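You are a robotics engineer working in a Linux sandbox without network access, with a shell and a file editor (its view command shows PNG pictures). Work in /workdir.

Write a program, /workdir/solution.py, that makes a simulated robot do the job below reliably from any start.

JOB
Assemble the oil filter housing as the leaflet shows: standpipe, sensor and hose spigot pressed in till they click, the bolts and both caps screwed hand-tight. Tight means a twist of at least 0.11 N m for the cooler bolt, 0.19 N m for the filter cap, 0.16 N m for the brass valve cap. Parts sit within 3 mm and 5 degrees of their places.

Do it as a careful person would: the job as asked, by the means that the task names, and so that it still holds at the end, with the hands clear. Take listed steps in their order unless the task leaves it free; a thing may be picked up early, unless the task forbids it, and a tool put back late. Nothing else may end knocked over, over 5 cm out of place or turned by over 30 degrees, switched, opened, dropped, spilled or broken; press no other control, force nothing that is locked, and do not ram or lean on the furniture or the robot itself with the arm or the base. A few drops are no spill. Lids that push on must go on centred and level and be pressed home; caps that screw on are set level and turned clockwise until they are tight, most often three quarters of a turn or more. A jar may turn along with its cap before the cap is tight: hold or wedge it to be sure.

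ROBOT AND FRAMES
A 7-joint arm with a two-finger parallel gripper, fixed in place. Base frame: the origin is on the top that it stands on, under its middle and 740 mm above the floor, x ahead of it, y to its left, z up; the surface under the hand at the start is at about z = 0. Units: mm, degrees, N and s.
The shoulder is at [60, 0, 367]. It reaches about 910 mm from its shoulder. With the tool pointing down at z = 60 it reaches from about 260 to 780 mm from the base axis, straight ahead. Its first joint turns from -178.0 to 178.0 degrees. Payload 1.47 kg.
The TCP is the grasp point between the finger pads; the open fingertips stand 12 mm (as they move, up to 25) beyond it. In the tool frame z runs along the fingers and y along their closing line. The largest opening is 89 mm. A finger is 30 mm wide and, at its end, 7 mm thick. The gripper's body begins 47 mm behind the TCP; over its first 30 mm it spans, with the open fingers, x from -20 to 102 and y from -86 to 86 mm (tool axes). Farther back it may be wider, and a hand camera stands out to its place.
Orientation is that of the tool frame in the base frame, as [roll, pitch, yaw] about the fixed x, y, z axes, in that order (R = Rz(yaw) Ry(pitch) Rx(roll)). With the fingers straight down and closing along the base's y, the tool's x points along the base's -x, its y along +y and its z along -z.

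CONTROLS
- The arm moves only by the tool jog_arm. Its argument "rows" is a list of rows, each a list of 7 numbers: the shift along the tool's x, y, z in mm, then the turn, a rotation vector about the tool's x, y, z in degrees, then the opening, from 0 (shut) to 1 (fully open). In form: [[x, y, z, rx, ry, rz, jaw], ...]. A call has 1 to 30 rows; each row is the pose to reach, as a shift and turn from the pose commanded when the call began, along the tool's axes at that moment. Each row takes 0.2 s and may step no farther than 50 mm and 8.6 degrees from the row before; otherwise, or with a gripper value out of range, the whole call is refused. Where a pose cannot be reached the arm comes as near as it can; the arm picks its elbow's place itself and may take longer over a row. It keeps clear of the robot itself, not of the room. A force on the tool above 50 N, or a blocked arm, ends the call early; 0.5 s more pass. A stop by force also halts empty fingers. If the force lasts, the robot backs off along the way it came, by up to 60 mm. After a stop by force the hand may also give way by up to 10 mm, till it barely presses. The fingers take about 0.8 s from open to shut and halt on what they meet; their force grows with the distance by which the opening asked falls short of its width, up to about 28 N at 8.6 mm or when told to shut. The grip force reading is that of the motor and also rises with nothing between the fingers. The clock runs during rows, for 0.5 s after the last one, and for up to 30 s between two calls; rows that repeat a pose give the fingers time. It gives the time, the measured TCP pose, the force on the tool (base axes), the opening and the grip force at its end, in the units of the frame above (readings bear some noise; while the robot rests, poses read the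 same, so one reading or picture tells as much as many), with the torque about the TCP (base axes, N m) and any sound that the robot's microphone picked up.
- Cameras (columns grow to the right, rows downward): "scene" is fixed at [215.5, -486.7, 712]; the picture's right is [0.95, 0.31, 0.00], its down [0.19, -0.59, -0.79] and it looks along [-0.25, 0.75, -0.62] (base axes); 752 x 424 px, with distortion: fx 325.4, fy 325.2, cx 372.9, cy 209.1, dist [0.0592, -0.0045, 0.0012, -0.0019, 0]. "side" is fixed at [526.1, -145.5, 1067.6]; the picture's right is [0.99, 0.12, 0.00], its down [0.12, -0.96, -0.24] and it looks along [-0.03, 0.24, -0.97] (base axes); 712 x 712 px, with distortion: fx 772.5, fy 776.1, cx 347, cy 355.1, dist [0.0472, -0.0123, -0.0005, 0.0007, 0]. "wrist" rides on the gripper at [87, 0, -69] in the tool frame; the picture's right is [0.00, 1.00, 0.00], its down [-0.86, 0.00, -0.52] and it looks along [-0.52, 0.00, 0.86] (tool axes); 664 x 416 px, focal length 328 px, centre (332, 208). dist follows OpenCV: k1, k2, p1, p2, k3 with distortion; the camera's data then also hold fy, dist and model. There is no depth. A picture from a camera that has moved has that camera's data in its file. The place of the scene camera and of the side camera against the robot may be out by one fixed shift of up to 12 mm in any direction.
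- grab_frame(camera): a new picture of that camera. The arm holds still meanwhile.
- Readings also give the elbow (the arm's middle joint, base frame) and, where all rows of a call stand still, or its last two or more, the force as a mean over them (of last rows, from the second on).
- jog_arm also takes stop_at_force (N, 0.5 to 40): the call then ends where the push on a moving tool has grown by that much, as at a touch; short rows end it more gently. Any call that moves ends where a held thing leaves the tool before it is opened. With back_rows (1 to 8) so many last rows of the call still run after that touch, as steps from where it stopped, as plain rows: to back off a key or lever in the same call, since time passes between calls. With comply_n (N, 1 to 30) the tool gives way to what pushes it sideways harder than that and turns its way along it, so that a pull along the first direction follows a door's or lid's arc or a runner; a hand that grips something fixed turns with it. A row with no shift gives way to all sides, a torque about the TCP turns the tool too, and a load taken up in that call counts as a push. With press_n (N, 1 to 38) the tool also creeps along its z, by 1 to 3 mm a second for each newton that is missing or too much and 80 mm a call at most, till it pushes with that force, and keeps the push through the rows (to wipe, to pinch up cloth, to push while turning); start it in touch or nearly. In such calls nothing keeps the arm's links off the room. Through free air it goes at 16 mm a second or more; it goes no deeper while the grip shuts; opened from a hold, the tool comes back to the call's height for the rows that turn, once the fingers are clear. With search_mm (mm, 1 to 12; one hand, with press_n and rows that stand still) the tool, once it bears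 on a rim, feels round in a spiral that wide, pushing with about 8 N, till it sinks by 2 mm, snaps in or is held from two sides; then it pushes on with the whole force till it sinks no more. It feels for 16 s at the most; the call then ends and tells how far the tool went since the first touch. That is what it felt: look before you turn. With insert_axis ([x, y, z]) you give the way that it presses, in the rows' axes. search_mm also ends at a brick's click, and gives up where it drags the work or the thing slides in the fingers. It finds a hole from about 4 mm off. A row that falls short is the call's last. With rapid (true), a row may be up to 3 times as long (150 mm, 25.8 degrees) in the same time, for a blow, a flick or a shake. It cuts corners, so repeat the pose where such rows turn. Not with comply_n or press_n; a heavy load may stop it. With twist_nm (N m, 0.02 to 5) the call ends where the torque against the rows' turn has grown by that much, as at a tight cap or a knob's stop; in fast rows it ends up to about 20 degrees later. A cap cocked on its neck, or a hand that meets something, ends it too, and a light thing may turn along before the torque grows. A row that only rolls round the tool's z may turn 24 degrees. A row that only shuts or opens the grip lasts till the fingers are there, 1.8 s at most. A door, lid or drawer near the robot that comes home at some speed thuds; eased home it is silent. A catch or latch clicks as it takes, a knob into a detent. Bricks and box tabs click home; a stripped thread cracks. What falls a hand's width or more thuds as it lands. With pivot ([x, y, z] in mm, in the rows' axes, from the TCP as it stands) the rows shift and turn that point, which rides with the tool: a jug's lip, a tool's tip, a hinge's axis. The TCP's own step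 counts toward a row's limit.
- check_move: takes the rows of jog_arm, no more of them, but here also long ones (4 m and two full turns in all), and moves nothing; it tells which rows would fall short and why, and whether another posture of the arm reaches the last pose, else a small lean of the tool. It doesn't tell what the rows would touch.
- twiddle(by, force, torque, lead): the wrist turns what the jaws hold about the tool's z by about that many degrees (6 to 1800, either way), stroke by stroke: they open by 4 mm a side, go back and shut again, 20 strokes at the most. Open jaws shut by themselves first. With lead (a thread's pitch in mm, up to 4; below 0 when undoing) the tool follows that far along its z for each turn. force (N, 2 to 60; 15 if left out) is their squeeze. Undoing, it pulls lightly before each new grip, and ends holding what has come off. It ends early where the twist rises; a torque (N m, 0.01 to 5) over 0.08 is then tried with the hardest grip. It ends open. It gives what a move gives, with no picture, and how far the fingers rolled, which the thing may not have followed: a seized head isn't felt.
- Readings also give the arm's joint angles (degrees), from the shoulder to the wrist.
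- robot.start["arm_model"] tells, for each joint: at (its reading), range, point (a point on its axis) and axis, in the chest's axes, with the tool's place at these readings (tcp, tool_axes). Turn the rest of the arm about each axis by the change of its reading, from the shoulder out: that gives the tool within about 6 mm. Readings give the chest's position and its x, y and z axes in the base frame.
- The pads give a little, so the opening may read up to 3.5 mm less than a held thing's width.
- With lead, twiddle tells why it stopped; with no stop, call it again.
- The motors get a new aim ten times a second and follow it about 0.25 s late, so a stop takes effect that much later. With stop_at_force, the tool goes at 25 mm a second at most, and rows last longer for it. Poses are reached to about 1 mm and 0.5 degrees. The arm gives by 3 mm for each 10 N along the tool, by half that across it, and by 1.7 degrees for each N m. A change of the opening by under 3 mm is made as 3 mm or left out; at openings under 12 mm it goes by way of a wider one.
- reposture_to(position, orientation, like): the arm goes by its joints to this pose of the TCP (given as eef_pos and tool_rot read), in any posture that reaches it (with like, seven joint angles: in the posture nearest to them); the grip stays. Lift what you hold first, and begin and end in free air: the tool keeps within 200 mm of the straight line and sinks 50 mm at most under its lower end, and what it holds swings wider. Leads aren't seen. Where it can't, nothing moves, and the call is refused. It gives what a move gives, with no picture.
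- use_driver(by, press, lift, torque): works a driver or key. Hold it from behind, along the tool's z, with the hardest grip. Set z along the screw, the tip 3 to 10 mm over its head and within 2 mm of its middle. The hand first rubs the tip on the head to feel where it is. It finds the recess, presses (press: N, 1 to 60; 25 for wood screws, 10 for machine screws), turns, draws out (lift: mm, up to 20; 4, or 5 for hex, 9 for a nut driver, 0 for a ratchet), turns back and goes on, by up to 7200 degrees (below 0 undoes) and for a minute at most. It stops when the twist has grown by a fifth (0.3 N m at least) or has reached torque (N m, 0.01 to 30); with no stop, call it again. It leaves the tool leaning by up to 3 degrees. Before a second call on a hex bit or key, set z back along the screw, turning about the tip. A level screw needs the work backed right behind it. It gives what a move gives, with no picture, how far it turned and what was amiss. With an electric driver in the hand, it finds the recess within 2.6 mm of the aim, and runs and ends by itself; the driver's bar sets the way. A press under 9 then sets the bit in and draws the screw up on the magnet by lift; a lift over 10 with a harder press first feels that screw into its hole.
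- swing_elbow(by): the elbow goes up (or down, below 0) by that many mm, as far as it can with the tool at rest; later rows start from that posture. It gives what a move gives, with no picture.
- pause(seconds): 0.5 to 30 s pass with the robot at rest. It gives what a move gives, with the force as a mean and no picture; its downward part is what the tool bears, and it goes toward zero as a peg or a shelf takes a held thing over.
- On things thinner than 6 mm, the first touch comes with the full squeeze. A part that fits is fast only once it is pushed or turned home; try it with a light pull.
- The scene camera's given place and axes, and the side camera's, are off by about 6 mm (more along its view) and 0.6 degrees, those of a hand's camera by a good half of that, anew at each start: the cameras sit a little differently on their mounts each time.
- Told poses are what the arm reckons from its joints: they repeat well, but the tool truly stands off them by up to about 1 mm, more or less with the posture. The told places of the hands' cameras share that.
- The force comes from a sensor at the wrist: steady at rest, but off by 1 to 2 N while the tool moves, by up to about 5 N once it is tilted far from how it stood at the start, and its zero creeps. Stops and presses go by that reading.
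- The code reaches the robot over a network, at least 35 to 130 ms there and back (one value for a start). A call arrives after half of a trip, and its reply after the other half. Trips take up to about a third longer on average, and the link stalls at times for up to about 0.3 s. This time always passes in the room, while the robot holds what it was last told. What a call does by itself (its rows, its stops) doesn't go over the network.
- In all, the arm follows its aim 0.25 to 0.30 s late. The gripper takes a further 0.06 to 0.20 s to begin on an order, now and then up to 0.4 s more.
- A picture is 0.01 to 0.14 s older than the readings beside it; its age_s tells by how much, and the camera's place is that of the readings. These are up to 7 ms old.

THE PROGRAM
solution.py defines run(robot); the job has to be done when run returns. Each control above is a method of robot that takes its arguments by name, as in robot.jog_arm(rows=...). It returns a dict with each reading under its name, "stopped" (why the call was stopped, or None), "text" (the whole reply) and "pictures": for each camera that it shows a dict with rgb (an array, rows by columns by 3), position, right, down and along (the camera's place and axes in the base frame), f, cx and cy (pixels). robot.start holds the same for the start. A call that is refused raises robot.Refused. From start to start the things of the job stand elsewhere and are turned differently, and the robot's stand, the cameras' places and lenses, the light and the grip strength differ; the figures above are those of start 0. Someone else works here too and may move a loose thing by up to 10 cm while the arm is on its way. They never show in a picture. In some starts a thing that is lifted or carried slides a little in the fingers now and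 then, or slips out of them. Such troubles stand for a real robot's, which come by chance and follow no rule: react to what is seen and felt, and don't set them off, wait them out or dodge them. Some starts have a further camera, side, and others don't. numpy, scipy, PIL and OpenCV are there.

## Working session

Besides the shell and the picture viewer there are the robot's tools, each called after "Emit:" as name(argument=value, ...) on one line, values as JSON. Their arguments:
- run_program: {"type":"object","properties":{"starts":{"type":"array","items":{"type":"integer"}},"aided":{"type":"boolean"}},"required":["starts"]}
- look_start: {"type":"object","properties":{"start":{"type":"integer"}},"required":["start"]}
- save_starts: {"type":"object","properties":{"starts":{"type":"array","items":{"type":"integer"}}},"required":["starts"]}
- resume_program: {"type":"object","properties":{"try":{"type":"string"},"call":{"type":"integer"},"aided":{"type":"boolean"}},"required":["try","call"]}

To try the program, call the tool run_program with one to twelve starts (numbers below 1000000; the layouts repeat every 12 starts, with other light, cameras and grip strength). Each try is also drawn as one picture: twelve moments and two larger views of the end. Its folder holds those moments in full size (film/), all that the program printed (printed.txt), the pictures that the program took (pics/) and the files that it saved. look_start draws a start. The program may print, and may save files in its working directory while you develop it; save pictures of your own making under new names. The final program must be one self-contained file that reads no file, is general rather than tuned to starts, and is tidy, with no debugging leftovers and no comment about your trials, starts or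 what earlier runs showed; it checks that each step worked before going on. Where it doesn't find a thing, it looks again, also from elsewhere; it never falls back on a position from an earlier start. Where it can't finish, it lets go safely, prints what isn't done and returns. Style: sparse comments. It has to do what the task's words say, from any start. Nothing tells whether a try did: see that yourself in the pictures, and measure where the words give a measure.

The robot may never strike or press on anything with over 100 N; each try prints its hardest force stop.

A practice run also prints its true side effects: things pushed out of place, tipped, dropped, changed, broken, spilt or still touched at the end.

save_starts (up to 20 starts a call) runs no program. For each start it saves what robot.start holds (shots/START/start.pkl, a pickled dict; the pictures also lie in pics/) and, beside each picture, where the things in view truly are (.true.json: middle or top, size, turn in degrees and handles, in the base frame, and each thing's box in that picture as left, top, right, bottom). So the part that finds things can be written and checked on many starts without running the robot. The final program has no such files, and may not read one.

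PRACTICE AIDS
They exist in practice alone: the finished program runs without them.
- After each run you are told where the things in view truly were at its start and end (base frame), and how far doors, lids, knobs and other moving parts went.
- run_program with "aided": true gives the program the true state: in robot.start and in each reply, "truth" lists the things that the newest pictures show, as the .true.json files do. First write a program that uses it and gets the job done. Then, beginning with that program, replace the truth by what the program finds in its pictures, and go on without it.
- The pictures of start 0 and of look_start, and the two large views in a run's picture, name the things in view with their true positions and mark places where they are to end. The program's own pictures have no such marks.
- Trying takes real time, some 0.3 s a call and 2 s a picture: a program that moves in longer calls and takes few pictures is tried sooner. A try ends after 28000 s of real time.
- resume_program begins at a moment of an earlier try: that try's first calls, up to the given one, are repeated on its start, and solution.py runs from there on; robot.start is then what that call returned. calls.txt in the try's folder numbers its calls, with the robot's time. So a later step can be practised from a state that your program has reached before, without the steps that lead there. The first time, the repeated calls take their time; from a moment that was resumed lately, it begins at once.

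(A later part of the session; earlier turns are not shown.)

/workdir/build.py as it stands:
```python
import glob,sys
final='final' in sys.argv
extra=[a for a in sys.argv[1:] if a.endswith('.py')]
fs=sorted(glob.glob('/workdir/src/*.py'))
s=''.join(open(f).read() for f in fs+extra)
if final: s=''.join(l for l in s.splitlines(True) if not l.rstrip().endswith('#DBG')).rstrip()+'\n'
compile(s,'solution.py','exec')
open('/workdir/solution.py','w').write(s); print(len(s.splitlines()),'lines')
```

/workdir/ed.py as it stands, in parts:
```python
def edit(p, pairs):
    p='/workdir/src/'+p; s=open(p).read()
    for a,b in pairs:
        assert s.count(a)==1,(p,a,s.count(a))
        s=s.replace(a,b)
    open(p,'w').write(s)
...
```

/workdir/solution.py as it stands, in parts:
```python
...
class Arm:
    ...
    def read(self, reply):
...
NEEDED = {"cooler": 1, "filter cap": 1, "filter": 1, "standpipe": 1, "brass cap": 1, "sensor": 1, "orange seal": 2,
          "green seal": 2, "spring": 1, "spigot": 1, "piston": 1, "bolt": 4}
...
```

```bash
cd /workdir && cat src/j_job.py
```

```text
# ---------------------------------------------------------------- the job

ORDER = (*SEALS, "cooler", "bolt", "sensor", "spigot", "standpipe", "piston", "spring", "brass cap",
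         "filter", "filter cap")

# How far under their width the fingers are told to close on soft parts.
SOFT = {"orange seal": 7, "green seal": 5, "spring": 3}

# How far above its rest a part may be stopped and still be in its seat.
SLACK = {"orange seal": 9, "green seal": 9, "cooler": 9.5, "bolt": 7, "sensor": 5, "spigot": 5, "standpipe": 4,
         "piston": 6.5, "spring": 4, "brass cap": 6, "filter": 6, "filter cap": 5}

# How much more is allowed when a hole is felt to hold the part.
SLIDE = 5.0

# Pressed parts: the most force, and whether they click.
PRESSES = {"sensor": (43, True), "spigot": (43, True), "standpipe": (43, True),
           "cooler": (10, False), "filter": (12, False)}

# The width and the height at which the piston is pinched upright: by its stub, and again under the spring.
PINCHES = {"piston": (8, 66), "spring": (14, 55)}

# Screwed parts: pitch, torque, and the width and height on the part at which the fingertips hold it.
THREADS = {"bolt": (1.25, 0.16, 14, 21.5), "brass cap": (1.5, 0.23, 26, 25), "filter cap": (3.0, 0.27, 32, 71.5)}


class Job:
    def __init__(self, robot):
        self.world = World()
        self.arm = Arm(robot, self.world)
        self.scout = Scout(self.arm, self.world)
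        self.planner = Planner(self.arm, self.world)
        self.taken, self.fetches = None, 0

    def assemble(self):
        self.scout.take_stock(self.scout.find_station())
        for kind in ORDER:
            troubles = 0
            for _ in range(12 * NEEDED[kind] + 6):
                if not self.world.open_seats(kind) or troubles > 6 + 2 * NEEDED[kind]:
                    break
                try:
                    self.advance(kind)
                except (Failed, ValueError) as trouble:
                    print(f"{kind}: {trouble}")
                    say("TROUBLE", kind, trouble)  #DBG
                    troubles += 1
                    self.recover(trouble)
            if self.world.open_seats(kind):
                raise Failed(f"the {kind} could not be fitted")

    def advance(self, kind):
        """Take one part to its seat and fasten it, or else bring one to where that can be done."""
        planner = self.planner
        parts, seats = self.scout.locate(kind), self.world.open_seats(kind)
        target = stage = seats[0]
        if kind == "bolt" and len(seats) > 1:
            # The tilted hand cannot reach every hole; a bolt then waits in another one to be taken from above.
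            costs = [planner.access(kind, seat) for seat in seats]
            target = seats[np.argmax(costs)]
            stage = target if max(costs) < min(costs) + 3 else seats[np.argmin(costs)]
        for part, seat in itertools.product(parts, seats):
            if seat.holds(part):
                part.pos[:2] = seat.part.pos[:2] if seat.round else part.pos[:2]
                waiting = seat is not target and stage is not target and part.misses < 2
                goal = target if waiting else seat
                move = planner.pick(part, goal, True) if waiting or part.setbacks > 1 else None
                if move is None:
                    return self.fasten(part, seat)
                return self.fasten(self.insert(self.take(part, move, seat.round), goal), goal)
        plans = []
        for part in parts:
            for seat in self.next_seats(part, stage if part.lying else target) if part.misses < 2 else ():
                move = planner.pick(part, seat)
                if move is not None and move.cost < 7.5 + 2 * self.fetches + 20 * (not part.lying):
                    plans.append((move.cost - 5 * (not part.lying) + 2 * part.misses, part, seat, move))
        if not plans:
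            return self.fetch(parts, stage)
        _, part, seat, move = min(plans, key=lambda p: p[0])
        say("PLAN", kind, round(move.cost, 1), "lean", round(angle(move.grip.held.axis, -UP)), "to", self.world.housing.local(seat.part.pos), "stage" * (seat is not target))  #DBG
        if kind == "piston":
            # Grey like the housing, it would be hard to find there.
            self.scout.memorise(part, seat)
        placed = self.insert(self.take(part, move), seat)
        self.fetches = 0
        if seat is target:
            self.fasten(placed, seat)

    def next_seats(self, part, seat):
        """Where a part is to go next: one that has fallen over is stood up first."""
        return self.world.stands(part.kind) if part.lying and part.kind not in USUALLY_LYING else [seat]

    def fetch(self, parts, seat):
        """Move a part that cannot be taken well where it lies."""
        planner = self.planner
        self.fetches += 1
        moves = [(planner.snatch(p) if p.kind != "cooler" and p.axis[2] > -0.7 and p.misses < 4 else None, p)
                 for p in parts]
        move, part = min(moves, key=lambda m: (m[0].cost if m[0] else 20) + 2 * m[1].misses)
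        if self.fetches > 1 and any(self.clear_way(part, goal) for goal in self.next_seats(part, seat)[:1]):
            return
        plan = planner.drag(part) if cost_of(move) > 4 + 2 * self.fetches or self.fetches % 3 == 0 else None
        if plan is not None and part.misses < 6:
            say("DRAG", part.kind, plan[1], round(plan[0].cost, 1))  #DBG
            return self.drag(part, *plan)
        if move is None:
            self.scout.doubt(part)
            raise Failed("the part is out of the hand's reach")
        say("SNATCH", part.kind, round(move.cost, 1), "width", move.grip.width, move.opening, move.grip.held.middle)  #DBG
        self.take(part, move)
        self.put_down(seat)

    def clear_way(self, part, seat):
        """Move a loose part aside that keeps the hand from a part or from its seat. Tells whether there was one."""
        planner = self.planner
        blockers = planner.blockers(part, seat)
        for other in blockers:
            say("BLOCKER", other.kind, "of", part.kind, len(blockers))  #DBG
            if not self.scout.inspect(other):
                self.scout.lose(other)
                return True
            move = planner.snatch(other) if other.misses < 3 else None
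            if move is None:
                continue
            moved = [other.posed(spot + UP * other.middle[2], other.R) for spot in planner.free_spots(other, 10)]
            spots = [p.middle * (1, 1, 0) for p in moved if planner.supposing(blockers, [p]).hindrance(part, seat) < 9]
            if spots:
                self.take(other, move)
                self.put_down(self.world.open_seats(other.kind)[0], spots[:4])
                return True
        return False

    def approach(self, part, move, seated=False):
        """Go over a part, see that it is still there, and shift the move to where it is now."""
        arm = self.arm
        wide = min(OPEN, max(move.opening + 30, 50))
        arm.set_gap(wide if arm_clearance(move.q[None], self.world.solids(), hand_balls(wide))[0] > 5 else move.opening)
        arm.go(move.q)
        arm.slide(move.points[0], move.R)
        part.inspected = False
        found = self.scout.confirm(part, arm.view())
        if found is None and not part.misses:
            part.misses += 0.5
            raise Failed("the part is not seen where it was")
        part.misses += 1
        if found is not None and not seated:
            T = found.R @ part.R.T if part.kind == "cooler" else swing(part.axis, found.axis)
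            end = found.middle + T @ (move.points[-1] - part.middle)
            move.R, move.points = T @ move.R, move.points + (end - move.points[-1])
            part.pos, part.R = found.pos, found.R
        arm.opening = move.opening
        arm.slide(move.points[0], move.R, rest=3)

    def descend(self, move, step=3.0, force=5.0):
        """Follow a move down. Returns how far above its end the tool was stopped."""
        arm = self.arm
        if not arm.lower(move.points[2], 5.0, 7.0):
            arm.lower(move.points[3], step, force)
        return arm.p[2] - move.points[3][2]

    def take(self, part, move, seated=False):
        """Grip a part and lift it."""
        arm, width = self.arm, move.grip.width
        self.approach(part, move, seated)
        if self.descend(move) > 2.5:
            arm.back_out(move)
            self.scout.review(part.middle)
            raise Failed("the fingers met something on the way down")
        p, R = arm.p, arm.R
        arm.set_gap(width - SOFT.get(part.kind, width))
        say("shut", arm.gap, "of", width, arm.reply["finger_force"], arm.force, "at", p - move.points[3])  #DBG
        if not max(width - 4.5 - 2 * (part.kind in SOFT), arm.opening + 0.7) < arm.gap < width + 3:
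            if arm.gap < arm.opening + 0.7:
                self.scout.doubt(part)
            arm.set_gap(max(move.opening, arm.gap + 6))
            arm.back_out(move)
            raise Failed("the fingers did not close on the part")
        if seated and part.kind in THREADS and arm.lower(move.points[2], 1.5, 6.0):
            # It has caught its thread.
            arm.slide(p)
            arm.call("twiddle", by=-1800, lead=-THREADS[part.kind][0])
            say("undone", arm.reply["stopped"], arm.reply.get("fingers rolled"), arm.p - p, arm.gap, arm.q)  #DBG
            arm.aim = (arm.p, arm.R)
            arm.set_gap(0)
            p, R = np.array([*arm.p[:2], p[2]]), arm.R
        held = Part(part.kind, R.T @ (part.pos - p), R.T @ part.R)
        if abs(held.axis[1]) < 0.7:
            middle = held.middle * (1, 0, 1)
            held.R = swing(held.axis, held.axis * (1, 0, 1)) @ held.R
            held.pos = middle - held.axis * held.length / 2
        grip = Grip(held, arm.gap)
        self.world.parts.remove(part)
        arm.load, arm.clicked, self.taken = held, False, (part, Move(grip, R, move.points, move.q))
        arm.back_out(move)
        say("lifted", arm.gap, arm.force)  #DBG
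        return grip

    def let_go(self, move):
        arm = self.arm
        arm.relax()
        held, arm.load = arm.load, None
        part = held.moved(arm.p + arm.R @ held.pos, arm.R @ held.R)
        arm.set_gap(max(arm.gap, GRIPPED[held.kind][2] * (held.kind in SOFT)) + 8.5)
        arm.back_out(move)
        return part

    def put_down(self, seat, spots=()):
        """Lay the held part on a free spot, the way it lay when it was taken."""
        arm, (part, taking) = self.arm, self.taken
        move = self.planner.lay_down(part, taking, self.next_seats(part, seat), spots)
        if move is None:
            raise Failed("there is no free spot on the bench")
        arm.go(move.q)
        arm.slide(move.points[0], move.R)
        self.descend(move, 2.0, 4.0)
        part = self.let_go(move)
        say("put down", part.middle, move.cost)  #DBG
        self.world.parts.append(settled(part))

    def drag(self, part, move, shift):
        """Press the shut fingertips on a part and slide it."""
        arm = self.arm
        self.approach(part, move)
        move.points[3, 2] -= 4
        if self.descend(move, 1.0, 3.0) < 10:
            self.bear_down(16 if part.kind == "cooler" else 4.5, lambda: arm.p[2] < move.points[3][2] - 1)
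            arm.slide(arm.aim[0] + shift, step=3, stop_at_force=25)
            say("dragged", arm.reply["stopped"], arm.force)  #DBG
            move.points += (arm.p - move.points[3]) * (1, 1, 0)
        arm.back_out(move)
        self.scout.lose(part, (part.middle + arm.p) / 2)

    def insert(self, grip, seat):
        """Bring the held part to its seat and let it go there."""
        arm, kind = self.arm, grip.held.kind
        move = self.planner.place(grip, seat)
        if move is None:
            raise Failed("there is no way to the seat with this grip")
        arm.go(move.q)
        arm.slide(move.points[0], move.R)
        if abs(arm.gap - grip.width) > 2.5:
            raise Failed("the part has shifted in the fingers")
        short = self.descend(move, 1.5, 3.0 if kind in SOFT else 5.0)
        say("inserted", kind, "short", round(short, 1), "foot", self.world.housing.local(arm.p + arm.R @ grip.held.pos), arm.force)  #DBG
        if SLACK[kind] < short < seat.mouth - seat.part.pos[2] + 9 and seat.mouth and kind not in (*SEALS, "cooler"):
            short = self.hop_round(move) if kind == "bolt" else self.rub_round(move)
            say("searched", round(short, 1), self.world.housing.local(arm.p + arm.R @ grip.held.pos), arm.force, arm.reply["stopped"])  #DBG
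        if short > SLACK[kind]:
            arm.relax()
            arm.back_out(move)
            raise Failed("the part did not go into its seat")
        if kind == "piston" and seat.mouth:
            self.bear_down(15, lambda: arm.p[2] < move.points[3][2] + 0.2)
        self.let_go(move)
        part = seat.part.moved(seat.part.pos, seat.part.R)
        self.scout.expect(part)
        return part

    def hop_round(self, move):
        """Set the held bolt down on places round the aim till it sinks in. Returns how far it is short."""
        arm, ahead = self.arm, turn(UP * yaw_of(move.R[:, 2]))
        above = arm.p[2] + 2.5
        for offset in np.vstack([ring(6)[[0, 3, 1, 4, 5, 2]], ring(11) * 2]) @ ahead.T * 1.7:
            end = move.points[3] + offset
            arm.jog([(np.array([*xy[:2], above]), move.R) for xy in (arm.aim[0], end, end)])
            arm.lower(end, 1.2, 4.0)
            if arm.p[2] - end[2] < SLACK["bolt"]:
                break
        return arm.p[2] - end[2]

    def rub_round(self, move):
        """Rub the held part round the aim till it sinks in. Returns how far it is short."""
        arm = self.arm
        stop = arm.jog([arm.aim] * 3, press_n=9, search_mm=6, insert_axis=(arm.aim[1].T @ -UP).tolist())
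        off = arm.p - move.points[3]
        return off[2] - SLIDE * ("two sides" in (stop or "")) if norm(off[:2]) < 7 else np.inf

    def fasten(self, part, seat):
        """Press or screw a part home, and make sure that it is."""
        kind = part.kind
        part.inspected = False
        part.setbacks += 1
        if kind in THREADS:
            self.screw(part)
        elif kind in SEALS:
            self.push_in(part)
        elif kind in PINCHES:
            self.straighten(part)
        else:
            self.press(part)
        part.pos[2], part.stray = HEIGHTS[kind][1], False
        if kind in (*SEALS, "cooler", "spring"):
            self.see_seated(part, seat)
        part.fitted = True
        say("FITTED", kind, off_truth(self.arm, part), "t", self.arm.reply["t"])  #DBG

    def check_present(self, part, felt):
        if not felt:
            self.scout.doubt(part)
            raise Failed("the fingers found nothing in the seat")

    def see_seated(self, part, seat):
        if not self.scout.inspect(part):
            self.scout.lose(part)
            raise Failed("the part is not in its seat")
        part.inspected = True
        skew = 0 if seat.round else abs((yaw_of(part.R[:, 0]) - self.world.housing.yaw + 90) % 180 - 90)
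        say("seated", part.kind, part.pos - seat.part.pos, round(skew, 2))  #DBG
        if norm((part.pos - seat.part.pos)[:2]) > 2 + 0.4 * part.setbacks or skew > 2:
            raise Failed("the part sits askew")

    def come_over(self, part, tips, gap, turning=False):
        arm = self.arm
        move, arc = self.planner.overhead(part, tips, gap, turning)
        arm.set_gap(gap)
        arm.go(move.q)
        arm.slide(move.points[0], move.R)
        return move, arc

    def touch(self, part):
        """Lower the shut fingertips on a part. Returns how far it stands above its home."""
        arm = self.arm
        top = np.array([*part.pos[:2], HEIGHTS[part.kind][1] + part.length + tip_of(0)])
        arm.set_gap(0)
        if arm.gap > 3:
            arm.set_gap(arm.gap + 14)
            return np.inf
        if arm.p[2] < top[2] + 13 or not arm.lower(top + UP * 10, 5.0):
            arm.lower(top - UP * 3.5, 1.0, 3.0)
        say("top", round(arm.p[2] - top[2], 1))  #DBG
        return arm.p[2] - top[2]

    def bear_down(self, most, done):
        """Push down in small steps till that force is reached or done() holds, giving way to forces from the side."""
        arm = self.arm
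        log = []  #DBG
        zero = np.clip(arm.force, -2, 2)
        for _ in range(45):
            if arm.force[2] > most or done():
                break
            step = (arm.force - zero) * (0.18, 0.18, 0) - UP * (2.0 if arm.force[2] < 12 else 1.3)
            stop = arm.slide(arm.aim[0] + step, rest=2)
            log.append(f"{arm.p[2] - tip_of(arm.gap):.1f}:{arm.force[2]:.0f}/{norm(arm.force[:2]):.0f}" + "!" * bool(stop))  #DBG
            if stop:
                break
        say("bear", " ".join(log), "heard" * arm.clicked)  #DBG

    def press(self, part):
        """Press a part home with the shut fingertips."""
        arm = self.arm
        most, clicks = PRESSES[part.kind]
        home = HEIGHTS[part.kind][1] + part.length + tip_of(0)
        move, _ = self.come_over(part, home - tip_of(0) - 1, 0.0)
        if -2 < self.touch(part) < 9:
            self.bear_down(most, lambda: arm.p[2] < home - 2
                           or (arm.clicked if clicks else arm.p[2] < home + 0.6 and arm.force[2] > 6))
        firm, aim = arm.force[2] > (most - 4 if clicks else 5), arm.aim[0]
        for offset in ring(4) * 3.5:
            if clicks and firm and not arm.clicked and arm.slide(aim + offset, step=2, rest=1):
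                break
        height = arm.p[2] - home
        arm.relax()
        arm.back_out(move)
        clicked = clicks and arm.clicked
        self.check_present(part, firm or clicked or height > -2)
        if not (clicked or firm) or not -2 < height < (2.5 if clicked or not clicks else 0.5 + 0.4 * part.setbacks):
            raise Failed("the part did not go home")

    def push_in(self, part):
        """Take a seal by its sides and push it down till it is home; pressed on its top it would only squash."""
        arm, width = self.arm, GRIPPED[part.kind][2]
        top = HEIGHTS[part.kind][1] + part.length
        move, _ = self.come_over(part, DECK + 1.5, width + 8)
        for attempt in range(5):
            height = self.touch(part)
            if attempt == 4 or not 0.9 < height < 7:
                break
            arm.slide(arm.p + UP * 5)
            arm.set_gap(width + 8)
            if not arm.lower(np.array([*part.pos[:2], top + height - 5.5 + tip_of(width)]), 2.0):
                arm.set_gap(0)
                say("pinch", arm.gap)  #DBG
                self.bear_down(28, lambda: arm.gap < 6 or arm.p[2] - tip_of(arm.gap) < DECK + 1.8)
                arm.relax()
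                arm.set_gap(width + 8)
            arm.slide(np.array([*part.pos[:2], top + 10 + tip_of(width)]), step=8, rest=1)
        arm.back_out(move)
        self.check_present(part, height > -2.2)
        if height > 2.2:
            part.stray = True
            raise Failed("the part did not go home")

    def straighten(self, part):
        """Pinch the piston from two sides in turn, so that it stands upright; the width tells that it is home."""
        arm, (width, height) = self.arm, PINCHES[part.kind]
        move, arc = self.come_over(part, height, 24.0, True)
        gaps = []
        for roll in (0, min(arc, 90)) * bool(self.descend(move) < 2):
            arm.slide(move.points[3], turn(-UP * roll) @ move.R, rest=1)
            arm.set_gap(width - 4)
            gaps.append(arm.gap)
            arm.set_gap(24)
        say("straightened", gaps)  #DBG
        arm.back_out(move)
        self.check_present(part, not gaps or gaps[-1] > width - 1.8)
        if not gaps or gaps[-1] > width + 2:
            raise Failed("the part does not stand in its seat")

    def screw(self, part):
        """Turn a part down till it is tight."""
        arm, kind = self.arm, part.kind
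        pitch, torque, width, height = THREADS[kind]
        rest, home = HEIGHTS[kind][:2]
        move, arc = self.come_over(part, part.pos[2] + height, width + 12, True)
        stop, turns, most, felt = None, 0.0, 0.0, True
        if self.descend(move) < 2:
            arm.set_gap(0)
            felt = arm.gap > width - 4
            say("screw grip", arm.gap, arm.force, "arc", arc, arm.q)  #DBG
            if felt and arm.gap < width * 1.16 + 2:
                most = (rest - home) / pitch + 2.5
        while turns < most:
            reply = arm.call("twiddle", by=arc, force=15, torque=torque, lead=pitch)
            say("twiddle", reply.get("fingers rolled"), reply["stopped"], arm.p - move.points[3], arm.force, reply["moment"], arm.gap, arm.q[6])  #DBG
            arm.aim, arm.opening, stop = (arm.p, arm.R), arm.gap, reply["stopped"]
            if stop:
                break
            turns += max(reply.get("fingers rolled", arc), arc / 4) / 360
            down = min(turns * pitch, part.pos[2] - home)
            arm.slide(move.points[3] - UP * down, move.R if arc < 360 else swing(arm.R[:, 2], -UP) @ arm.R, rest=1)
        arm.set_gap(width + 12)
        arm.slide(np.array([*part.pos[:2], rest + part.length + 4 + tip_of(0)]), step=10, rest=1)
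        height = self.touch(part) if "twist" in (stop or "") else np.inf
        arm.back_out(move)
        self.check_present(part, felt)
        if abs(height) > 2:
            raise Failed("the part did not screw down")

    def recover(self, trouble):
        """Get the hand empty after a step has failed."""
        arm = self.arm
        for _ in range(2):
            if arm.load is not None and isinstance(trouble, Dropped):
                self.scout.lose(arm.load, trouble.where, trouble.spread)
                arm.load = None
                arm.set_gap(arm.gap + 20)
            if arm.load is not None:
                try:
                    self.put_down(self.world.open_seats(arm.load.kind)[-1])
                except Failed as more:
                    trouble = more
        if arm.load is not None:
            raise Failed(f"the {arm.load.kind} could not be put down")

    def leave(self):
        """Take the hand well clear."""
        arm = self.arm
        if arm.load is not None:
            arm.lower(arm.p * (1, 1, 0), 5.0)
            arm.load = None
        arm.set_gap(max(arm.gap + 20, 50))
        arm.slide(arm.aim[0] + UP * np.clip(260 - arm.p[2], 1, 120), stop_at_force=10)


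def run(robot):
    job = Job(robot)
    try:
        resume(job)  #DBG
        job.assemble()
        print("The oil filter housing is assembled.")
    except Exception as trouble:
        import traceback; traceback.print_exc()  #DBG
        left = [kind for kind in ORDER if len(job.world.fitted(kind)) < NEEDED[kind]]
        print(f"Stopped: {trouble}. Not done: {', '.join(left)}.")
    try:
        job.leave()
        say("END cpu", round(time.process_time()), "t", job.arm.reply["t"], "pictures", len(KEPT))  #DBG
    except Failed as trouble:
        print(f"The hand could not be taken clear: {trouble}.")
```

```bash
cd /workdir && cat src/e_parts.py
```

```text
# ---------------------------------------------------------------- finding the parts

# The map in which a part stands out, up to each height along its axis.
LOOKS = {
    "orange seal": [(14, "orange")], "green seal": [(14, "green")], "spring": [(19, "blue")],
    "piston": [(28, "light?")], "brass cap": [(44, "yellow")], "filter": [(72, "dark")], "filter cap": [(80, "dark?")],
    "bolt": [(30, "dark?")], "spigot": [(48, "dark?")], "standpipe": [(84, "light")],
    "sensor": [(14.3, "yellow"), (23.8, "light?"), (42, "purple")],
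}

# Bands seen across a part: height along the axis, radius, map, and the way along the axis in which it falls.
BANDS = {
    "sensor": [(23.8, 9.1, "purple", -1)],
    "spigot": [(5.6, 7.9, "orange", -1), (8.4, 7.9, "orange", 1)],
}

# The spot by which a part is first noticed: map, radius, height along the axis, least contrast.
SIGNS = {
    "cooler": ("light", 30, 40, 0.12), "filter cap": ("dark", 30, 40, 0.08), "filter": ("yellow", 22, 40, 0.05),
    "standpipe": ("light", 11, 42, 0.1), "brass cap": ("yellow", 13, 22, 0.08), "sensor": ("purple", 9, 33, 0.06),
    "orange seal": ("orange", 10, 10, 0.08), "green seal": ("green", 9, 10, 0.06), "spring": ("blue", 7, 12, 0.06),
    "spigot": ("dark", 10, 26, 0.07), "piston": ("grey", 7, 20, 0.04), "bolt": ("dark", 7, 19, 0.035),
}

# How far the axis points up when a part lies on its side.
LYING = {"bolt": 0, "sensor": -6.8, "spigot": -7, "standpipe": -4.3, "filter cap": -4, "piston": 0, "spring": 0,
         "brass cap": -2, "filter": 0, "orange seal": 0, "green seal": 0}

# How a part leans when it has fallen on its seat: its middle's height and distance from the cup's axis, its slope.
PERCHES = {"standpipe": (74, 11, 35), "filter cap": (144, 21, 57)}

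USUALLY_LYING = ("bolt", "sensor", "spigot", "standpipe", "filter cap")
REVERSIBLE = ("orange seal", "green seal", "spring", "filter")
FAINT = {"light": 0.014, "dark": 0.014, "blue": 0.08, "grey": 0.015}
FILTER_BORE = 10.7


def look_at(kind, height):
    return next((look for top, look in LOOKS[kind] if height <= top), LOOKS[kind][-1][1])


@functools.lru_cache(maxsize=None)
def round_outline(kind, rise, distance):
    """The outline of a round part for an eye in its x-z plane, that far and that high from its middle."""
    profile = np.array(PROFILES[kind], float)
    size = np.hypot(profile[-1, 0], 2 * profile[:, 1].max())
    eye = heading(0, rise) * distance + UP * profile[-1, 0] / 2
    spacing, off = np.sqrt(size) / 3.6, eye[0] + 1e-6
    rows = []
    for (s0, r0), (s1, r1) in zip(profile, profile[1:]):
        cosine = (r0 + (r1 - r0) / max(s1 - s0, 1e-6) * (eye[2] - s0)) / off
        count = int((s1 - s0) / spacing)
        for side in (-1, 1) if count and abs(cosine) < 1 else ():
            out = heading(side * np.degrees(np.arccos(cosine)))
            a, b = out * r0 + UP * s0, out * r1 + UP * s1
            rows += [(a + t * (b - a), unit(b - a), out, (s0 + s1) / 2) for t in (np.arange(count) + 0.5) / count]
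    for i, (s, r) in enumerate(profile):
        upper = i == len(profile) - 1 or (i > 0 and profile[i + 1, 1] < r)
        if upper or i == 0 or profile[i - 1, 1] < r:
            way = 1 if upper else -1
            rows += [(out * r + UP * s, np.cross(UP, out), out + way * UP, s - way * 0.1)
                     for out in ring(int(2 * np.pi * r / spacing / 1.3))]
    points, tangents, outward, heights = (np.array(a) for a in zip(*rows))
    sight = unit(points - eye)
    normals = unit(np.cross(tangents, sight))
    normals *= np.sign((normals * outward).sum(1))[:, None]
    ray = (points + normals * 0.7)[:, None] + sight[:, None] * np.linspace(-size, size, 121)[:, None] * 0.7
    inside = np.hypot(ray[..., 0], ray[..., 1]) < np.interp(ray[..., 2], *profile.T, left=-1, right=-1)
    keep = ~inside.any(1) & (np.abs((tangents * sight).sum(1)) < 0.93)
    outline = Outline(points, tangents, normals, [look_at(kind, s) for s in heights]).only(keep)
    for s, r, look, way in BANDS.get(kind, ()):
        out = np.array([heading(a) for a in np.linspace(-50, 50, 9)])
        if abs(eye[2] - s) < off:
            outline += Outline(out * r + UP * s, np.cross(UP, out), way * UP, look)
    if kind == "filter" and abs(eye[2] - 36) > 36 + off / 3:
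        outline += circle(UP * (72 if eye[2] > 36 else 0), FILTER_BORE, "dark?", 16)
    return outline


def cooler_outline(eye):
    holes = [circle((x, y, FLANGE), 4.6, "dark", 12) for x, y, _ in HOLES["bolt"]]
    (a, b), (c, d) = COOLER_PLATE, COOLER_BLOCK
    rims = [rectangle((-a, -b), (a, b), FLANGE, "light"), rectangle((-c, -d), (c, d), COOLER_TOP, "light")]
    outline = join(holes + rims)
    return outline.only(~hidden(outline.points, eye, Part("cooler", (0, 0, 0), np.eye(3)).solids()[1:]))


def outline_of(kind):
    def outline_for(view, pos, R):
        eye = (view.eye - pos) @ R
        if kind == "cooler":
            return cooler_outline(eye)
        eye = eye - UP * PROFILES[kind][-1][0] / 2
        o = round_outline(kind, 3 * round(30 - angle(eye, UP) / 3), 1.15 ** round(np.log(norm(eye)) / np.log(1.15)))
        if kind == "piston" and R[2, 2] > 0.9 and abs(pos[2] - RACK_TOP) < 9:
            # Its polished side mirrors the wood; only the shoulder and the stub stand out.
            o = o.only(o.points[:, 2] > 20.5) + circle(UP * 20, 7, "grey")
            o = Outline(o.points, o.tangents, o.outward, "grey").only((o.points[:, 0] > -5.5) | (o.points[:, 2] > 20.5))
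        T = about(UP, yaw_of(eye)).T
        return Outline(o.points @ T, o.tangents @ T, o.outward @ T, o.looks)
    return outline_for


def resting(kind, point, height, R, floor):
    """The part on a floor, with the place at that height along its axis over the point."""
    drop = 0.0
    if kind != "cooler":
        drop = min(s * R[2, 2] - r * np.sqrt(max(0.0, 1 - R[2, 2] ** 2)) for s, r in PROFILES[kind])
    pos = point - R[:, 2] * height
    return Part(kind, (pos[0], pos[1], floor - drop), R)


def settled(part):
    """The part as it comes to rest when it is let go on the bench."""
    if part.lying:
        R = frame(heading(yaw_of(part.axis), LYING[part.kind]), UP)
    else:
        R = swing(part.axis, UP * np.sign(part.axis[2])) @ part.R
    return resting(part.kind, part.middle, part.length / 2, R, 0)


def attitudes(kind, unusual):
    """The ways in which a part may be turned."""
    if kind == "cooler":
        return [turn(UP * yaw) for yaw in range(0, 180, 6)]
    step = 15 if PROFILES[kind][-1][0] < 45 else 10
    lying = [frame(heading(yaw, LYING[kind]), UP) for yaw in range(0, 360, step)]
    if unusual:
        return lying + [np.eye(3)] + [turn(EX * 180)] * (kind not in REVERSIBLE)
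    return lying if kind in USUALLY_LYING else [np.eye(3)]


def slopes(view, look, scale):
    """The directions in which a map falls, shortened where it falls little."""
    image = blur(view.map(look), 0.8 * scale) - blur(view.map(look), 3.5 * scale)
    x, y = (cv2.Sobel(image, cv2.CV_32F, *order, scale=-scale / 8) for order in ((1, 0), (0, 1)))
    size = np.sqrt(x * x + y * y + FAINT.get(look, 0.03) ** 2)
    return cv2.merge([x / size, y / size])


def agreement(view, outline, pixels, normals, scale):
    """How well the picture falls along each normal at the pixels, from 0 to 1."""
    out = np.zeros(pixels.shape[:-1], np.float32)
    u, v = np.moveaxis(np.clip(pixels.round().astype(int), 0, view.size - 1), -1, 0)
    for look in set(outline.looks):
        i = outline.looks == look
        g = slopes(view, look.rstrip("?"), scale)[v[..., i], u[..., i]]
        along = (g * normals[i]).sum(-1)
        value = along * along / (norm(g) + 1e-6)
        out[..., i] = np.where(along > 0, value, value * 0.75 * look.endswith("?"))
    return out


def search(view, part, reach, solids):
    """The part shifted to where its outline best matches the picture, with that match as its score."""
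    full = outline_of(part.kind)(view, part.pos, part.R)
    outline = visible(view, full, part.pos, part.R, solids)
    if len(outline) < max(8, 0.4 * len(full)):
        return part
    scale = 1 if part.length < 60 and part.radius < 20 else 2
    step = max(1.3 * scale * norm(part.pos - view.eye) / view.focal[0], reach / 12)
    shifts = level_grid((-reach, -reach), (reach + step / 2, reach + step / 2), step, 0).reshape(-1, 3)
    pixels, normals = outline.seen(view, part.pos, part.R)
    moves = view.project(part.middle + shifts) - view.project(part.middle)
    score = agreement(view, outline, pixels + moves[:, None], normals, scale).sum(1)
    score /= len(outline) * 0.75 + len(full) * 0.25
    found = part.moved(part.pos + shifts[score.argmax()], part.R)
    found.score = float(score.max())
    return found


def rating(view, part, solids):
    """How well a picture bears a part out, and the share of its outline that the picture shows."""
    full = outline_of(part.kind)(view, part.pos, part.R)
    outline = visible(view, full, part.pos, part.R, solids)
    if len(outline) < 8:
        return 0.0, 0.0
    pixels, normals = outline.seen(view, part.pos, part.R)
    near = pixels + np.array([-1.0, 0.0, 1.0])[:, None, None] * normals
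    agrees = agreement(view, outline, near, normals, 1).max(0)
    score = agrees.mean()
    if part.kind == "bolt":
        # A dark strip matches a bolt's sides too, but not all round, and as well when shifted.
        along = view.project(part.middle + part.axis) - view.project(part.middle)
        shifted = np.mean([agreement(view, outline, near + along * s, normals, 1).max(0) for s in (-14, -9, 9, 14)])
        x, y = unit(along)
        sides = np.maximum(0, normals @ np.array([(x, -x, y, -y), (y, -y, -x, x)])) ** 2
        score = np.prod((agrees @ sides + score / 2) / (sides.sum(0) + 0.5)) ** 0.25 - 0.35 * (shifted - 0.47)
    return float(score), len(outline) / len(full)


def refine(views, part, solids, lift=1.0, pitch=0.1, widths=(4, 2.5, 1.5, 1.2)):
    """Fit a part's pose to pictures; lift and pitch tell how far its height and slope may be off."""
    middle = part.middle
    level = np.cross(UP, part.axis)
    level = unit(level) if norm(level) > 0.3 else EX
    upright = abs(part.axis[2]) > 0.95

    def pose_of(x):
        R = turn(UP * x[3]) @ turn(level * x[4] + np.cross(UP, level) * x[5]) @ part.R
        return middle + x[:3] - R[:, 2] * part.length / 2, R

    spread = (4, 4, 0.02, 8, pitch, pitch) if upright else (4, 4, lift, 8, pitch, 0.01)
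    if part.kind == "cooler" and angle(part.axis, UP) > 0.6:
        spread = (4, 4, 4, 8, 5, 5)
    x = fit_outline(views, outline_of(part.kind), pose_of, spread, widths, solids)
    found = part.moved(*pose_of(x))
    rated = np.array([rating(v, found, solids) for v in views])
    found.score = float(rated[:, 0] @ rated[:, 1] / max(rated[:, 1].sum(), 0.7))
    return found


def tumbled(views, part, solids):
    """The best fit to pictures from several sides, whichever way the part is turned."""
    tried = []
    for rise, yaw in itertools.product(range(0 if part.kind in REVERSIBLE else -66, 67, 22), range(0, 360, 30)):
        guess = part.posed(part.middle, frame(heading(yaw, rise), UP))
        found = [search(view, guess, 8, solids) for view in views]
        across = np.array([np.eye(3) - np.outer(*[unit(p.middle - v.eye)] * 2) for p, v in zip(found, views)])
        pull = sum(a @ (p.middle - part.middle) for a, p in zip(across, found))
        shift = np.linalg.solve(across.sum(0) + 0.01 * np.eye(3), pull)
        tried.append((sum(p.score for p in found), guess.moved(guess.pos + shift, guess.R)))
    best = [refine(views, guess, solids, 3, 15) for _, guess in sorted(tried, key=lambda t: -t[0])[:5]]
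    return max(best, key=lambda p: p.score)


def blobs(image, sigma, hollows=0.0):
    """How much an image bulges at each pixel; hollows count by that share."""
    image = blur(image, sigma)
    xx, yy, xy = (cv2.Sobel(image, cv2.CV_32F, *order) * sigma ** 2 / 2 for order in ((2, 0), (0, 2), (1, 1)))
    return np.sqrt(np.maximum(0, xx * yy - xy * xy)) * np.where(xx < 0, 1.0, hollows)


def leaning_coolers(view, centre, reach):
    """Poses of the cooler, however it leans, from any three dark spots that may be its holes."""
    strength = np.maximum(*(blobs(view.map("dark"), sigma) for sigma in (2.6, 4.0))) * view.free
    v, u = np.nonzero((strength >= cv2.dilate(strength, np.ones((11, 11)))) & (strength > 0.15))
    rays = ((np.column_stack([u, v]) - view.centre) / view.focal)[np.argsort(-strength[v, u])[:22]]
    holes = np.array([(x, y, 0.0) for x, y, _ in HOLES["bolt"][:3]])
    poses = []
    for three in itertools.permutations(rays, 3):
        for spin, shift in zip(*cv2.solveP3P(holes, np.array(three), np.eye(3), None, cv2.SOLVEPNP_AP3P)[1:]):
            pos = view.eye + view.axes @ shift[:, 0]
            if 4 < pos[2] < 110 and norm((pos - centre)[:2]) < reach + 40 and shift[2, 0] > 0:
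                R = view.axes @ cv2.Rodrigues(spin)[0]
                R = R if R[:, 2] @ (view.eye - pos) > 0 else R @ turn(EX * 180)
                if R[2, 2] > 0.3:
                    poses.append((pos - R[:, 2] * FLANGE, R))
    if not poses:
        return []
    pos, R = (np.array(a) for a in zip(*poses))
    outline = cooler_outline(UP * 1e3)
    inner, outer = (view.project((outline.points + s * outline.outward) @ np.swapaxes(R, 1, 2) + pos[:, None])
                    for s in (-3, 3))
    a, b = (cv2.remap(view.map("light"), p.astype(np.float32), None, cv2.INTER_LINEAR) for p in (inner, outer))
    falls = np.tanh((a - b) / 0.15) * np.where(outline.looks == "dark", -0.5, 1) * view.shows(inner) * view.shows(outer)
    return [Part("cooler", pos[i], R[i]) for i in np.argsort(-falls.sum(1))[:4]]


def notice(view, kind, world, centre, reach, floors, most):
    """The strongest spots of a part's look within reach of a point, as points on their floors."""
    look, radius, _, least = SIGNS[kind]
    height = {"cooler": 40, "filter": 40, "filter cap": 32}.get(kind, 10)
    solids, found = world.solids(), []
    for floor in floors:
        middle = centre if floor == 0 else world.rack.at([81, 78, 0]) if floor == RACK_TOP else world.housing.origin
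        span = reach if floor == 0 else 170
        grid = level_grid(middle - span - 40, middle + span + 40, radius / 3, floor + height)
        image, seen = view.flatten(view.map(look), grid)
        strength = blobs(image, 2.4, 0.6 * (kind == "bolt")) * seen
        peak = (strength >= cv2.dilate(strength, np.ones((7, 7)))) & (strength > least)
        points, strength = grid[peak], strength[peak]
        keep = (norm((points - centre)[:, :2]) < reach) & (norm(points - view.eye) < 500)
        points, strength = points[keep], strength[keep]
        if not len(points):
            continue
        keep = clearance(points, 0.0, solids) > min(radius * 0.4, height - 9)
        keep &= ~hidden(points + UP * 4, view.eye, solids)
        for point, value in zip(points[keep], strength[keep]):
            under = world.floor(point)
            if abs(under - floor) < 2 or (under, floor) == (LEDGE, 0):
                found.append((value, np.array([point[0], point[1], under])))
    return [point for _, point in sorted(found, key=lambda f: -f[0])[:most]]


def changes(before, after, world):
    """The places that differ between two pictures from one pose, as points on their floors, strongest first."""
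    centre = after.eye - after.axes[:, 2] * after.eye[2] / after.axes[2, 2]
    grid = level_grid(centre - 330, centre + 330, 1.0, DECK)
    (a, a_seen), (b, b_seen) = (view.flatten(view.map("light"), grid) for view in (before, after))
    seen = cv2.erode(np.uint8(a_seen & b_seen), np.ones((9, 9)))
    b = b - blur((b - a) * seen, 14) / (blur(np.float32(seen), 14) + 1e-3)
    # A difference counts only where a shift by one pixel does not explain it.
    misfits = [np.maximum(x - cv2.dilate(y, None), cv2.erode(y, None) - x) for x, y in ((a, b), (b, a))]
    strength = blur(np.clip(np.maximum(*misfits) - 0.02, 0, 0.15) * seen, 5)
    peak = (strength >= cv2.dilate(strength, np.ones((25, 25)))) & (strength > 0.003)
    points = []
    for point in grid[peak][np.argsort(-strength[peak])[:5]]:
        sight = (point - after.eye) / (DECK - after.eye[2])
        ray = point + np.outer(np.arange(110, -1, -2.0) - DECK, sight)
        point = next(p for p in ray if p[2] < world.floor(p) + 10)
        points.append(np.array([point[0], point[1], world.floor(point)]))
    say("changes", np.sort(strength[peak])[::-1][:5] * 100, np.array(points).round().tolist())  #DBG
    return points


def pose_at(view, kind, point, solids, unusual):
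    """The pose near a point on a floor that best matches a picture."""
    span = {"standpipe": 38, "spigot": 14, "cooler": 50, "filter cap": 26, "filter": 26}.get(kind, 10)
    tried = []
    for R in attitudes(kind, unusual):
        floor = point[2] - 5 * (point[2] == RACK_TOP and kind in ("piston", "spring") and R[2, 2] > 0.9)
        tried.append(search(view, resting(kind, point, SIGNS[kind][2], R, floor), span, ()))
    best = max(tried, key=lambda p: p.score)
    near = [s for s in solids if s.distance(point + UP * 10) < 130]
    return refine([view], best, near, widths=(3, 2, 1.5)) if best.score > 0.3 else best


def perched(view, kind, housing):
    """The pose of a part leaning in or on the cup, if a picture clearly shows one."""
    height, off, rise = PERCHES[kind]
    tried = []
    for yaw in range(0, 360, 12):
        R = frame(heading(yaw, rise), UP)
        foot = housing.at((*BORE, height)) + heading(yaw) * off - R[:, 2] * PROFILES[kind][-1][0] / 2
        tried.append(search(view, Part(kind, foot, R), 6, ()))
    best = refine([view], max(tried, key=lambda p: p.score), (), 1.0, 4.0)
    return [best] if best.score > 0.78 else []


def candidates(view, kind, world, centre, reach, unusual=False):
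    """The likeliest poses of a kind of part in one picture, best first."""
    solids = world.solids()
    floors = (0, RACK_TOP, DECK) if unusual else (0, RACK_TOP) if kind in RACK_SEATS else (0,)
    if unusual and world.fitted("cooler"):
        floors += (DECK + FLANGE, DECK + COOLER_TOP)
    points = notice(view, kind, world, centre, reach, floors, 14 if kind == "bolt" else 5)
    out = [pose_at(view, kind, point, solids, unusual) for point in points]
    if unusual and kind in PERCHES:
        out += perched(view, kind, world.housing)
    if unusual and kind == "cooler":
        out += [refine([view], p, (), widths=(7, 4, 2.5, 1.5)) for p in leaning_coolers(view, centre, reach)]
    return sorted(out, key=lambda p: -p.score)
```

```bash
cd /workdir && for s in 108 111 112 114 115 116 117 119; do echo "== $s"; grep '^## ' runs/033_start$s/trace.txt | grep ' changes ' | cut -c1-62 | awk '{print $2,$4,$5,$6,$7,$8}' | head -8 | tr '\n' ';'; echo; done; cat ed.py | head -30
```

```text
== 108
[284] [12.79 10.1 2.8 2.2 1.36];[344] [11.78 9.05 2.52 1.45 1.24];[369] [11.74 9.69 2.65 1.91 1.79];[392] [11.78 9.22 2.36 1.98 1.78];[425] [11.79 9.37 3.11 2.49 1.87];[681] [11.7 9.31 3.52 1.9 1.66];[736] [3.25 2.38 1.98 1.74 1.39];[758] [2.98 2.61 2.08 1.58 1.56];
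== 111
[328] [9.78 9.66 3.82 3.33 3.25];[388] [13.1 12.74 3.11 2.96 2.92];[418] [12.69 12.28 3.99 3.98 2.81];[453] [12.76 11.14 5.12 2.37 1.98];[477] [12.61 11.49 3.46 3.1 2.7;[510] [12.88 12.54 8.68 7.87 7.13];[561] [12.78 12.17 2.94 2.56 1.69];
== 112
[328] [13.27 10.62 2.37 1.9 1.82];[351] [12.75 10.76 2.5 2.21 1.96];[374] [13.05 10.51 7.55 4.12 3.31];[400] [12.89 10.75 7.8 6.18 4.17];[513] [11. 10.93 3.62 3.18 2.98];[533] [11.07 10.68 3.36 2.89 2.16];[562] [10.83 10.6 3.74 3.07 2.07];[596] [5.36 3.12 2.38 2.01 1.44];
== 114
[316] [10.27 7.76 5.6 2.33 1.57];[335] [10.07 7.37 5.08 4.3 2.91];[356] [10.09 8.8 6.36 3.91 3.45];[379] [10.04 9.02 6.23 6.02 4.66];[408] [10.33 8.82 4.7 4.54 2.6;[449] [10.39 8.84 4.24 4.18 3.79];[473] [10.16 8.73 5.42 3.78 3.36];[523] [9.91 8.59 4.99 4.37 4.18];
== 115
[320] [12.25 8.37 5.72 4.48 1.94];[406] [12.36 9.25 1.19 1.17 1.16];[464] [11.84 10.84 1.51 1.44 1.35];[551] [12.12 10.44 1.97 1.87 1.35];[729] [9.75 2.8 2.54 2.31 1.93];
== 116
[323] [12.43 10.65 1.48 1.48 1.35];[349] [11.47 10.82 2.18 1.45 1.29];[377] [11.88 10.77 3.41 2.13 1.64];[421] [12.01 10.83 3.14 2.01 1.94];[514] [11.94 4.73 2.38 2.15 1.96];[542] [11.9 2.87 2.16 1.67 1.33];[563] [11.9 2.06 1.79 1.68 1.56];[1090] [11.9 3.33 2.47 1.93 1.9;
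== 117
[288] [10.86 10.38 4.17 4.02 3.58];[317] [11.25 3.05 3. 2.68 2.64];[426] [11.11 3.57 2.89 2.64 2.63];[653] [11.27 3.54 3.31 2.5 2.49];[665] [11.08 3.67 2.79 2.52 2.47];[692] [11.24 3.77 3.73 3.31 3.12];[760] [11.22 3.55 3.52 3.5 3.47];[784] [11.28 4.69 3.25 3.14 3.02];
== 119
[298] [10.37 9.75 4.76 2.9 1.73];[327] [11.62 10.42 2.61 1.13 1.;[543] [10.85 10.38 4.43 1.61 1.41];[631] [3.85 2.64 2.24 2.22 2.18];[673] [3.45 2.59 2.51 1.62 1.6;[797] [3.54 3.1 2.38 1.57 1.24];[974] [3.51 3.05 2.23 1.6 1.5;
def edit(p, pairs):
    p='/workdir/src/'+p; s=open(p).read()
    for a,b in pairs:
        assert s.count(a)==1,(p,a,s.count(a))
        s=s.replace(a,b)
    open(p,'w').write(s)
def between(p,a,b,new):
    p='/workdir/src/'+p; s=open(p).read()
    i=s.index(a); j=s.index(b,i); open(p,'w').write(s[:i]+new+s[j:])
```

```bash
cd /workdir && cp -r src src_bak7 && export OMP_NUM_THREADS=1 && python3 - <<'E'
from ed import *
edit('e_parts.py',[("(strength > 0.003)","(strength > 0.06)")])
edit('j_job.py',[("for _ in range(12 * NEEDED[kind] + 6):","for _ in range(12 * NEEDED[kind] + 14):"),
 ("troubles > 6 + 2 * NEEDED[kind]","troubles > 10 + 2 * NEEDED[kind]")])
E
python3 build.py final && awk 'length>120{print FILENAME": "FNR": "length}' solution.py; python3 -m pyflakes solution.py 2>&1 | head; python3 - <<'E'
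import ast,re,collections
s=open('/workdir/solution.py').read()
t=ast.parse(s)
names=collections.Counter(re.findall(r'[A-Za-z_][A-Za-z_0-9]*',s))
defs=set()
for n in ast.walk(t):
    if isinstance(n,(ast.FunctionDef,ast.ClassDef)): defs.add(n.name)
    if isinstance(n,ast.Name) and isinstance(n.ctx,ast.Store): defs.add(n.id)
    if isinstance(n,ast.Attribute) and isinstance(n.ctx,ast.Store): defs.add(n.attr)
    if isinstance(n,ast.arg): defs.add(n.arg)
    if isinstance(n,ast.alias): defs.add(n.asname or n.name)
print([d for d in defs if names[d]<2])
# unused locals
for f in ast.walk(t):
    if isinstance(f,ast.FunctionDef):
        st={n.id for n in ast.walk(f) if isinstance(n,ast.Name) and isinstance(n.ctx,ast.Store)}|{a.arg for a in f.args.args}
        ld={n.id for n in ast.walk(f) if isinstance(n,ast.Name) and isinstance(n.ctx,ast.Load)}
        u=st-ld-{'_','self'}
        if u: print(f.name,u)
print(re.findall(r'.*(?:say\(|DBG|truth|open\(|trial|start \d|run \d).*',s))
E
grep -n '#' solution.py | cut -c1-160
```

```text
2848 lines
python3.13: No module named pyflakes
['__add__', 'run', '__len__']
[]
30:# ---------------------------------------------------------------- geometry
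96:# ---------------------------------------------------------------- pictures
98:# Weights of the logarithms of red, green and blue.
167:# ---------------------------------------------------------------- the things of the job
178:# Holes in the housing's frame: x, y and radius.
187:# Heights for each part: its foot when let go and when home, the mouth that it enters, and the rim
188:# that the fingers stay above; last, how far short of its rest it may be let go.
200:# Level places on the housing's deck.
203:# Where things stand in the rack's frame: x, y and the height of their foot.
212:# Outlines of the round parts from foot to top: height along the axis, radius.
463:# ---------------------------------------------------------------- the arm's shape and paths
465:# The arm with all joints at zero.
478:# Link, ball centre with all joints at zero, radius.
780:# ---------------------------------------------------------------- fitting outlines to pictures
937:# ---------------------------------------------------------------- housing, rack and leaflet
1081:# ---------------------------------------------------------------- finding the parts
1083:# The map in which a part stands out, up to each height along its axis.
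1091:# Bands seen across a part: height along the axis, radius, map, and the way along the axis in which it falls.
1097:# The spot by which a part is first noticed: map, radius, height along the axis, least contrast.
1105:# How far the axis points up when a part lies on its side.
1109:# How a part leans when it has fallen on its seat: its middle's height and distance from the cup's axis, its slope.
1176:            # Its polished side mirrors the wood; only the shoulder and the stub stand out.
1264:        # A dark strip matches a bolt's sides too, but not all round, and as well when shifted.
1374:    # A difference counts only where a shift by one pixel does not explain it.
1426:# ---------------------------------------------------------------- driving the arm
1605:# ---------------------------------------------------------------- looking for things
1706:            # It pushes loose parts aside, or rests on them.
1830:                    # Should it prove to be something else, the search goes on from here.
1909:        # From straight above an empty seat looks much like its part.
1967:# ---------------------------------------------------------------- choosing grips
1969:# The stretch of each part's axis that may be gripped, and its width there.
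1977:# Angles between the fingers and a part's axis.
2395:# ---------------------------------------------------------------- the job
2400:# How far under their width the fingers are told to close on soft parts.
2403:# How far above its rest a part may be stopped and still be in its seat.
2407:# How much more is allowed when a hole is felt to hold the part.
2410:# Pressed parts: the most force, and whether they click.
2414:# The width and the height at which the piston is pinched upright: by its stub, and again under the spring.
2417:# Screwed parts: pitch, torque, and the width and height on the part at which the fingertips hold it.
2451:            # The tilted hand cannot reach every hole; a bolt then waits in another one to be taken from above.
2474:            # Grey like the housing, it would be hard to find there.
2567:            # It has caught its thread.
```

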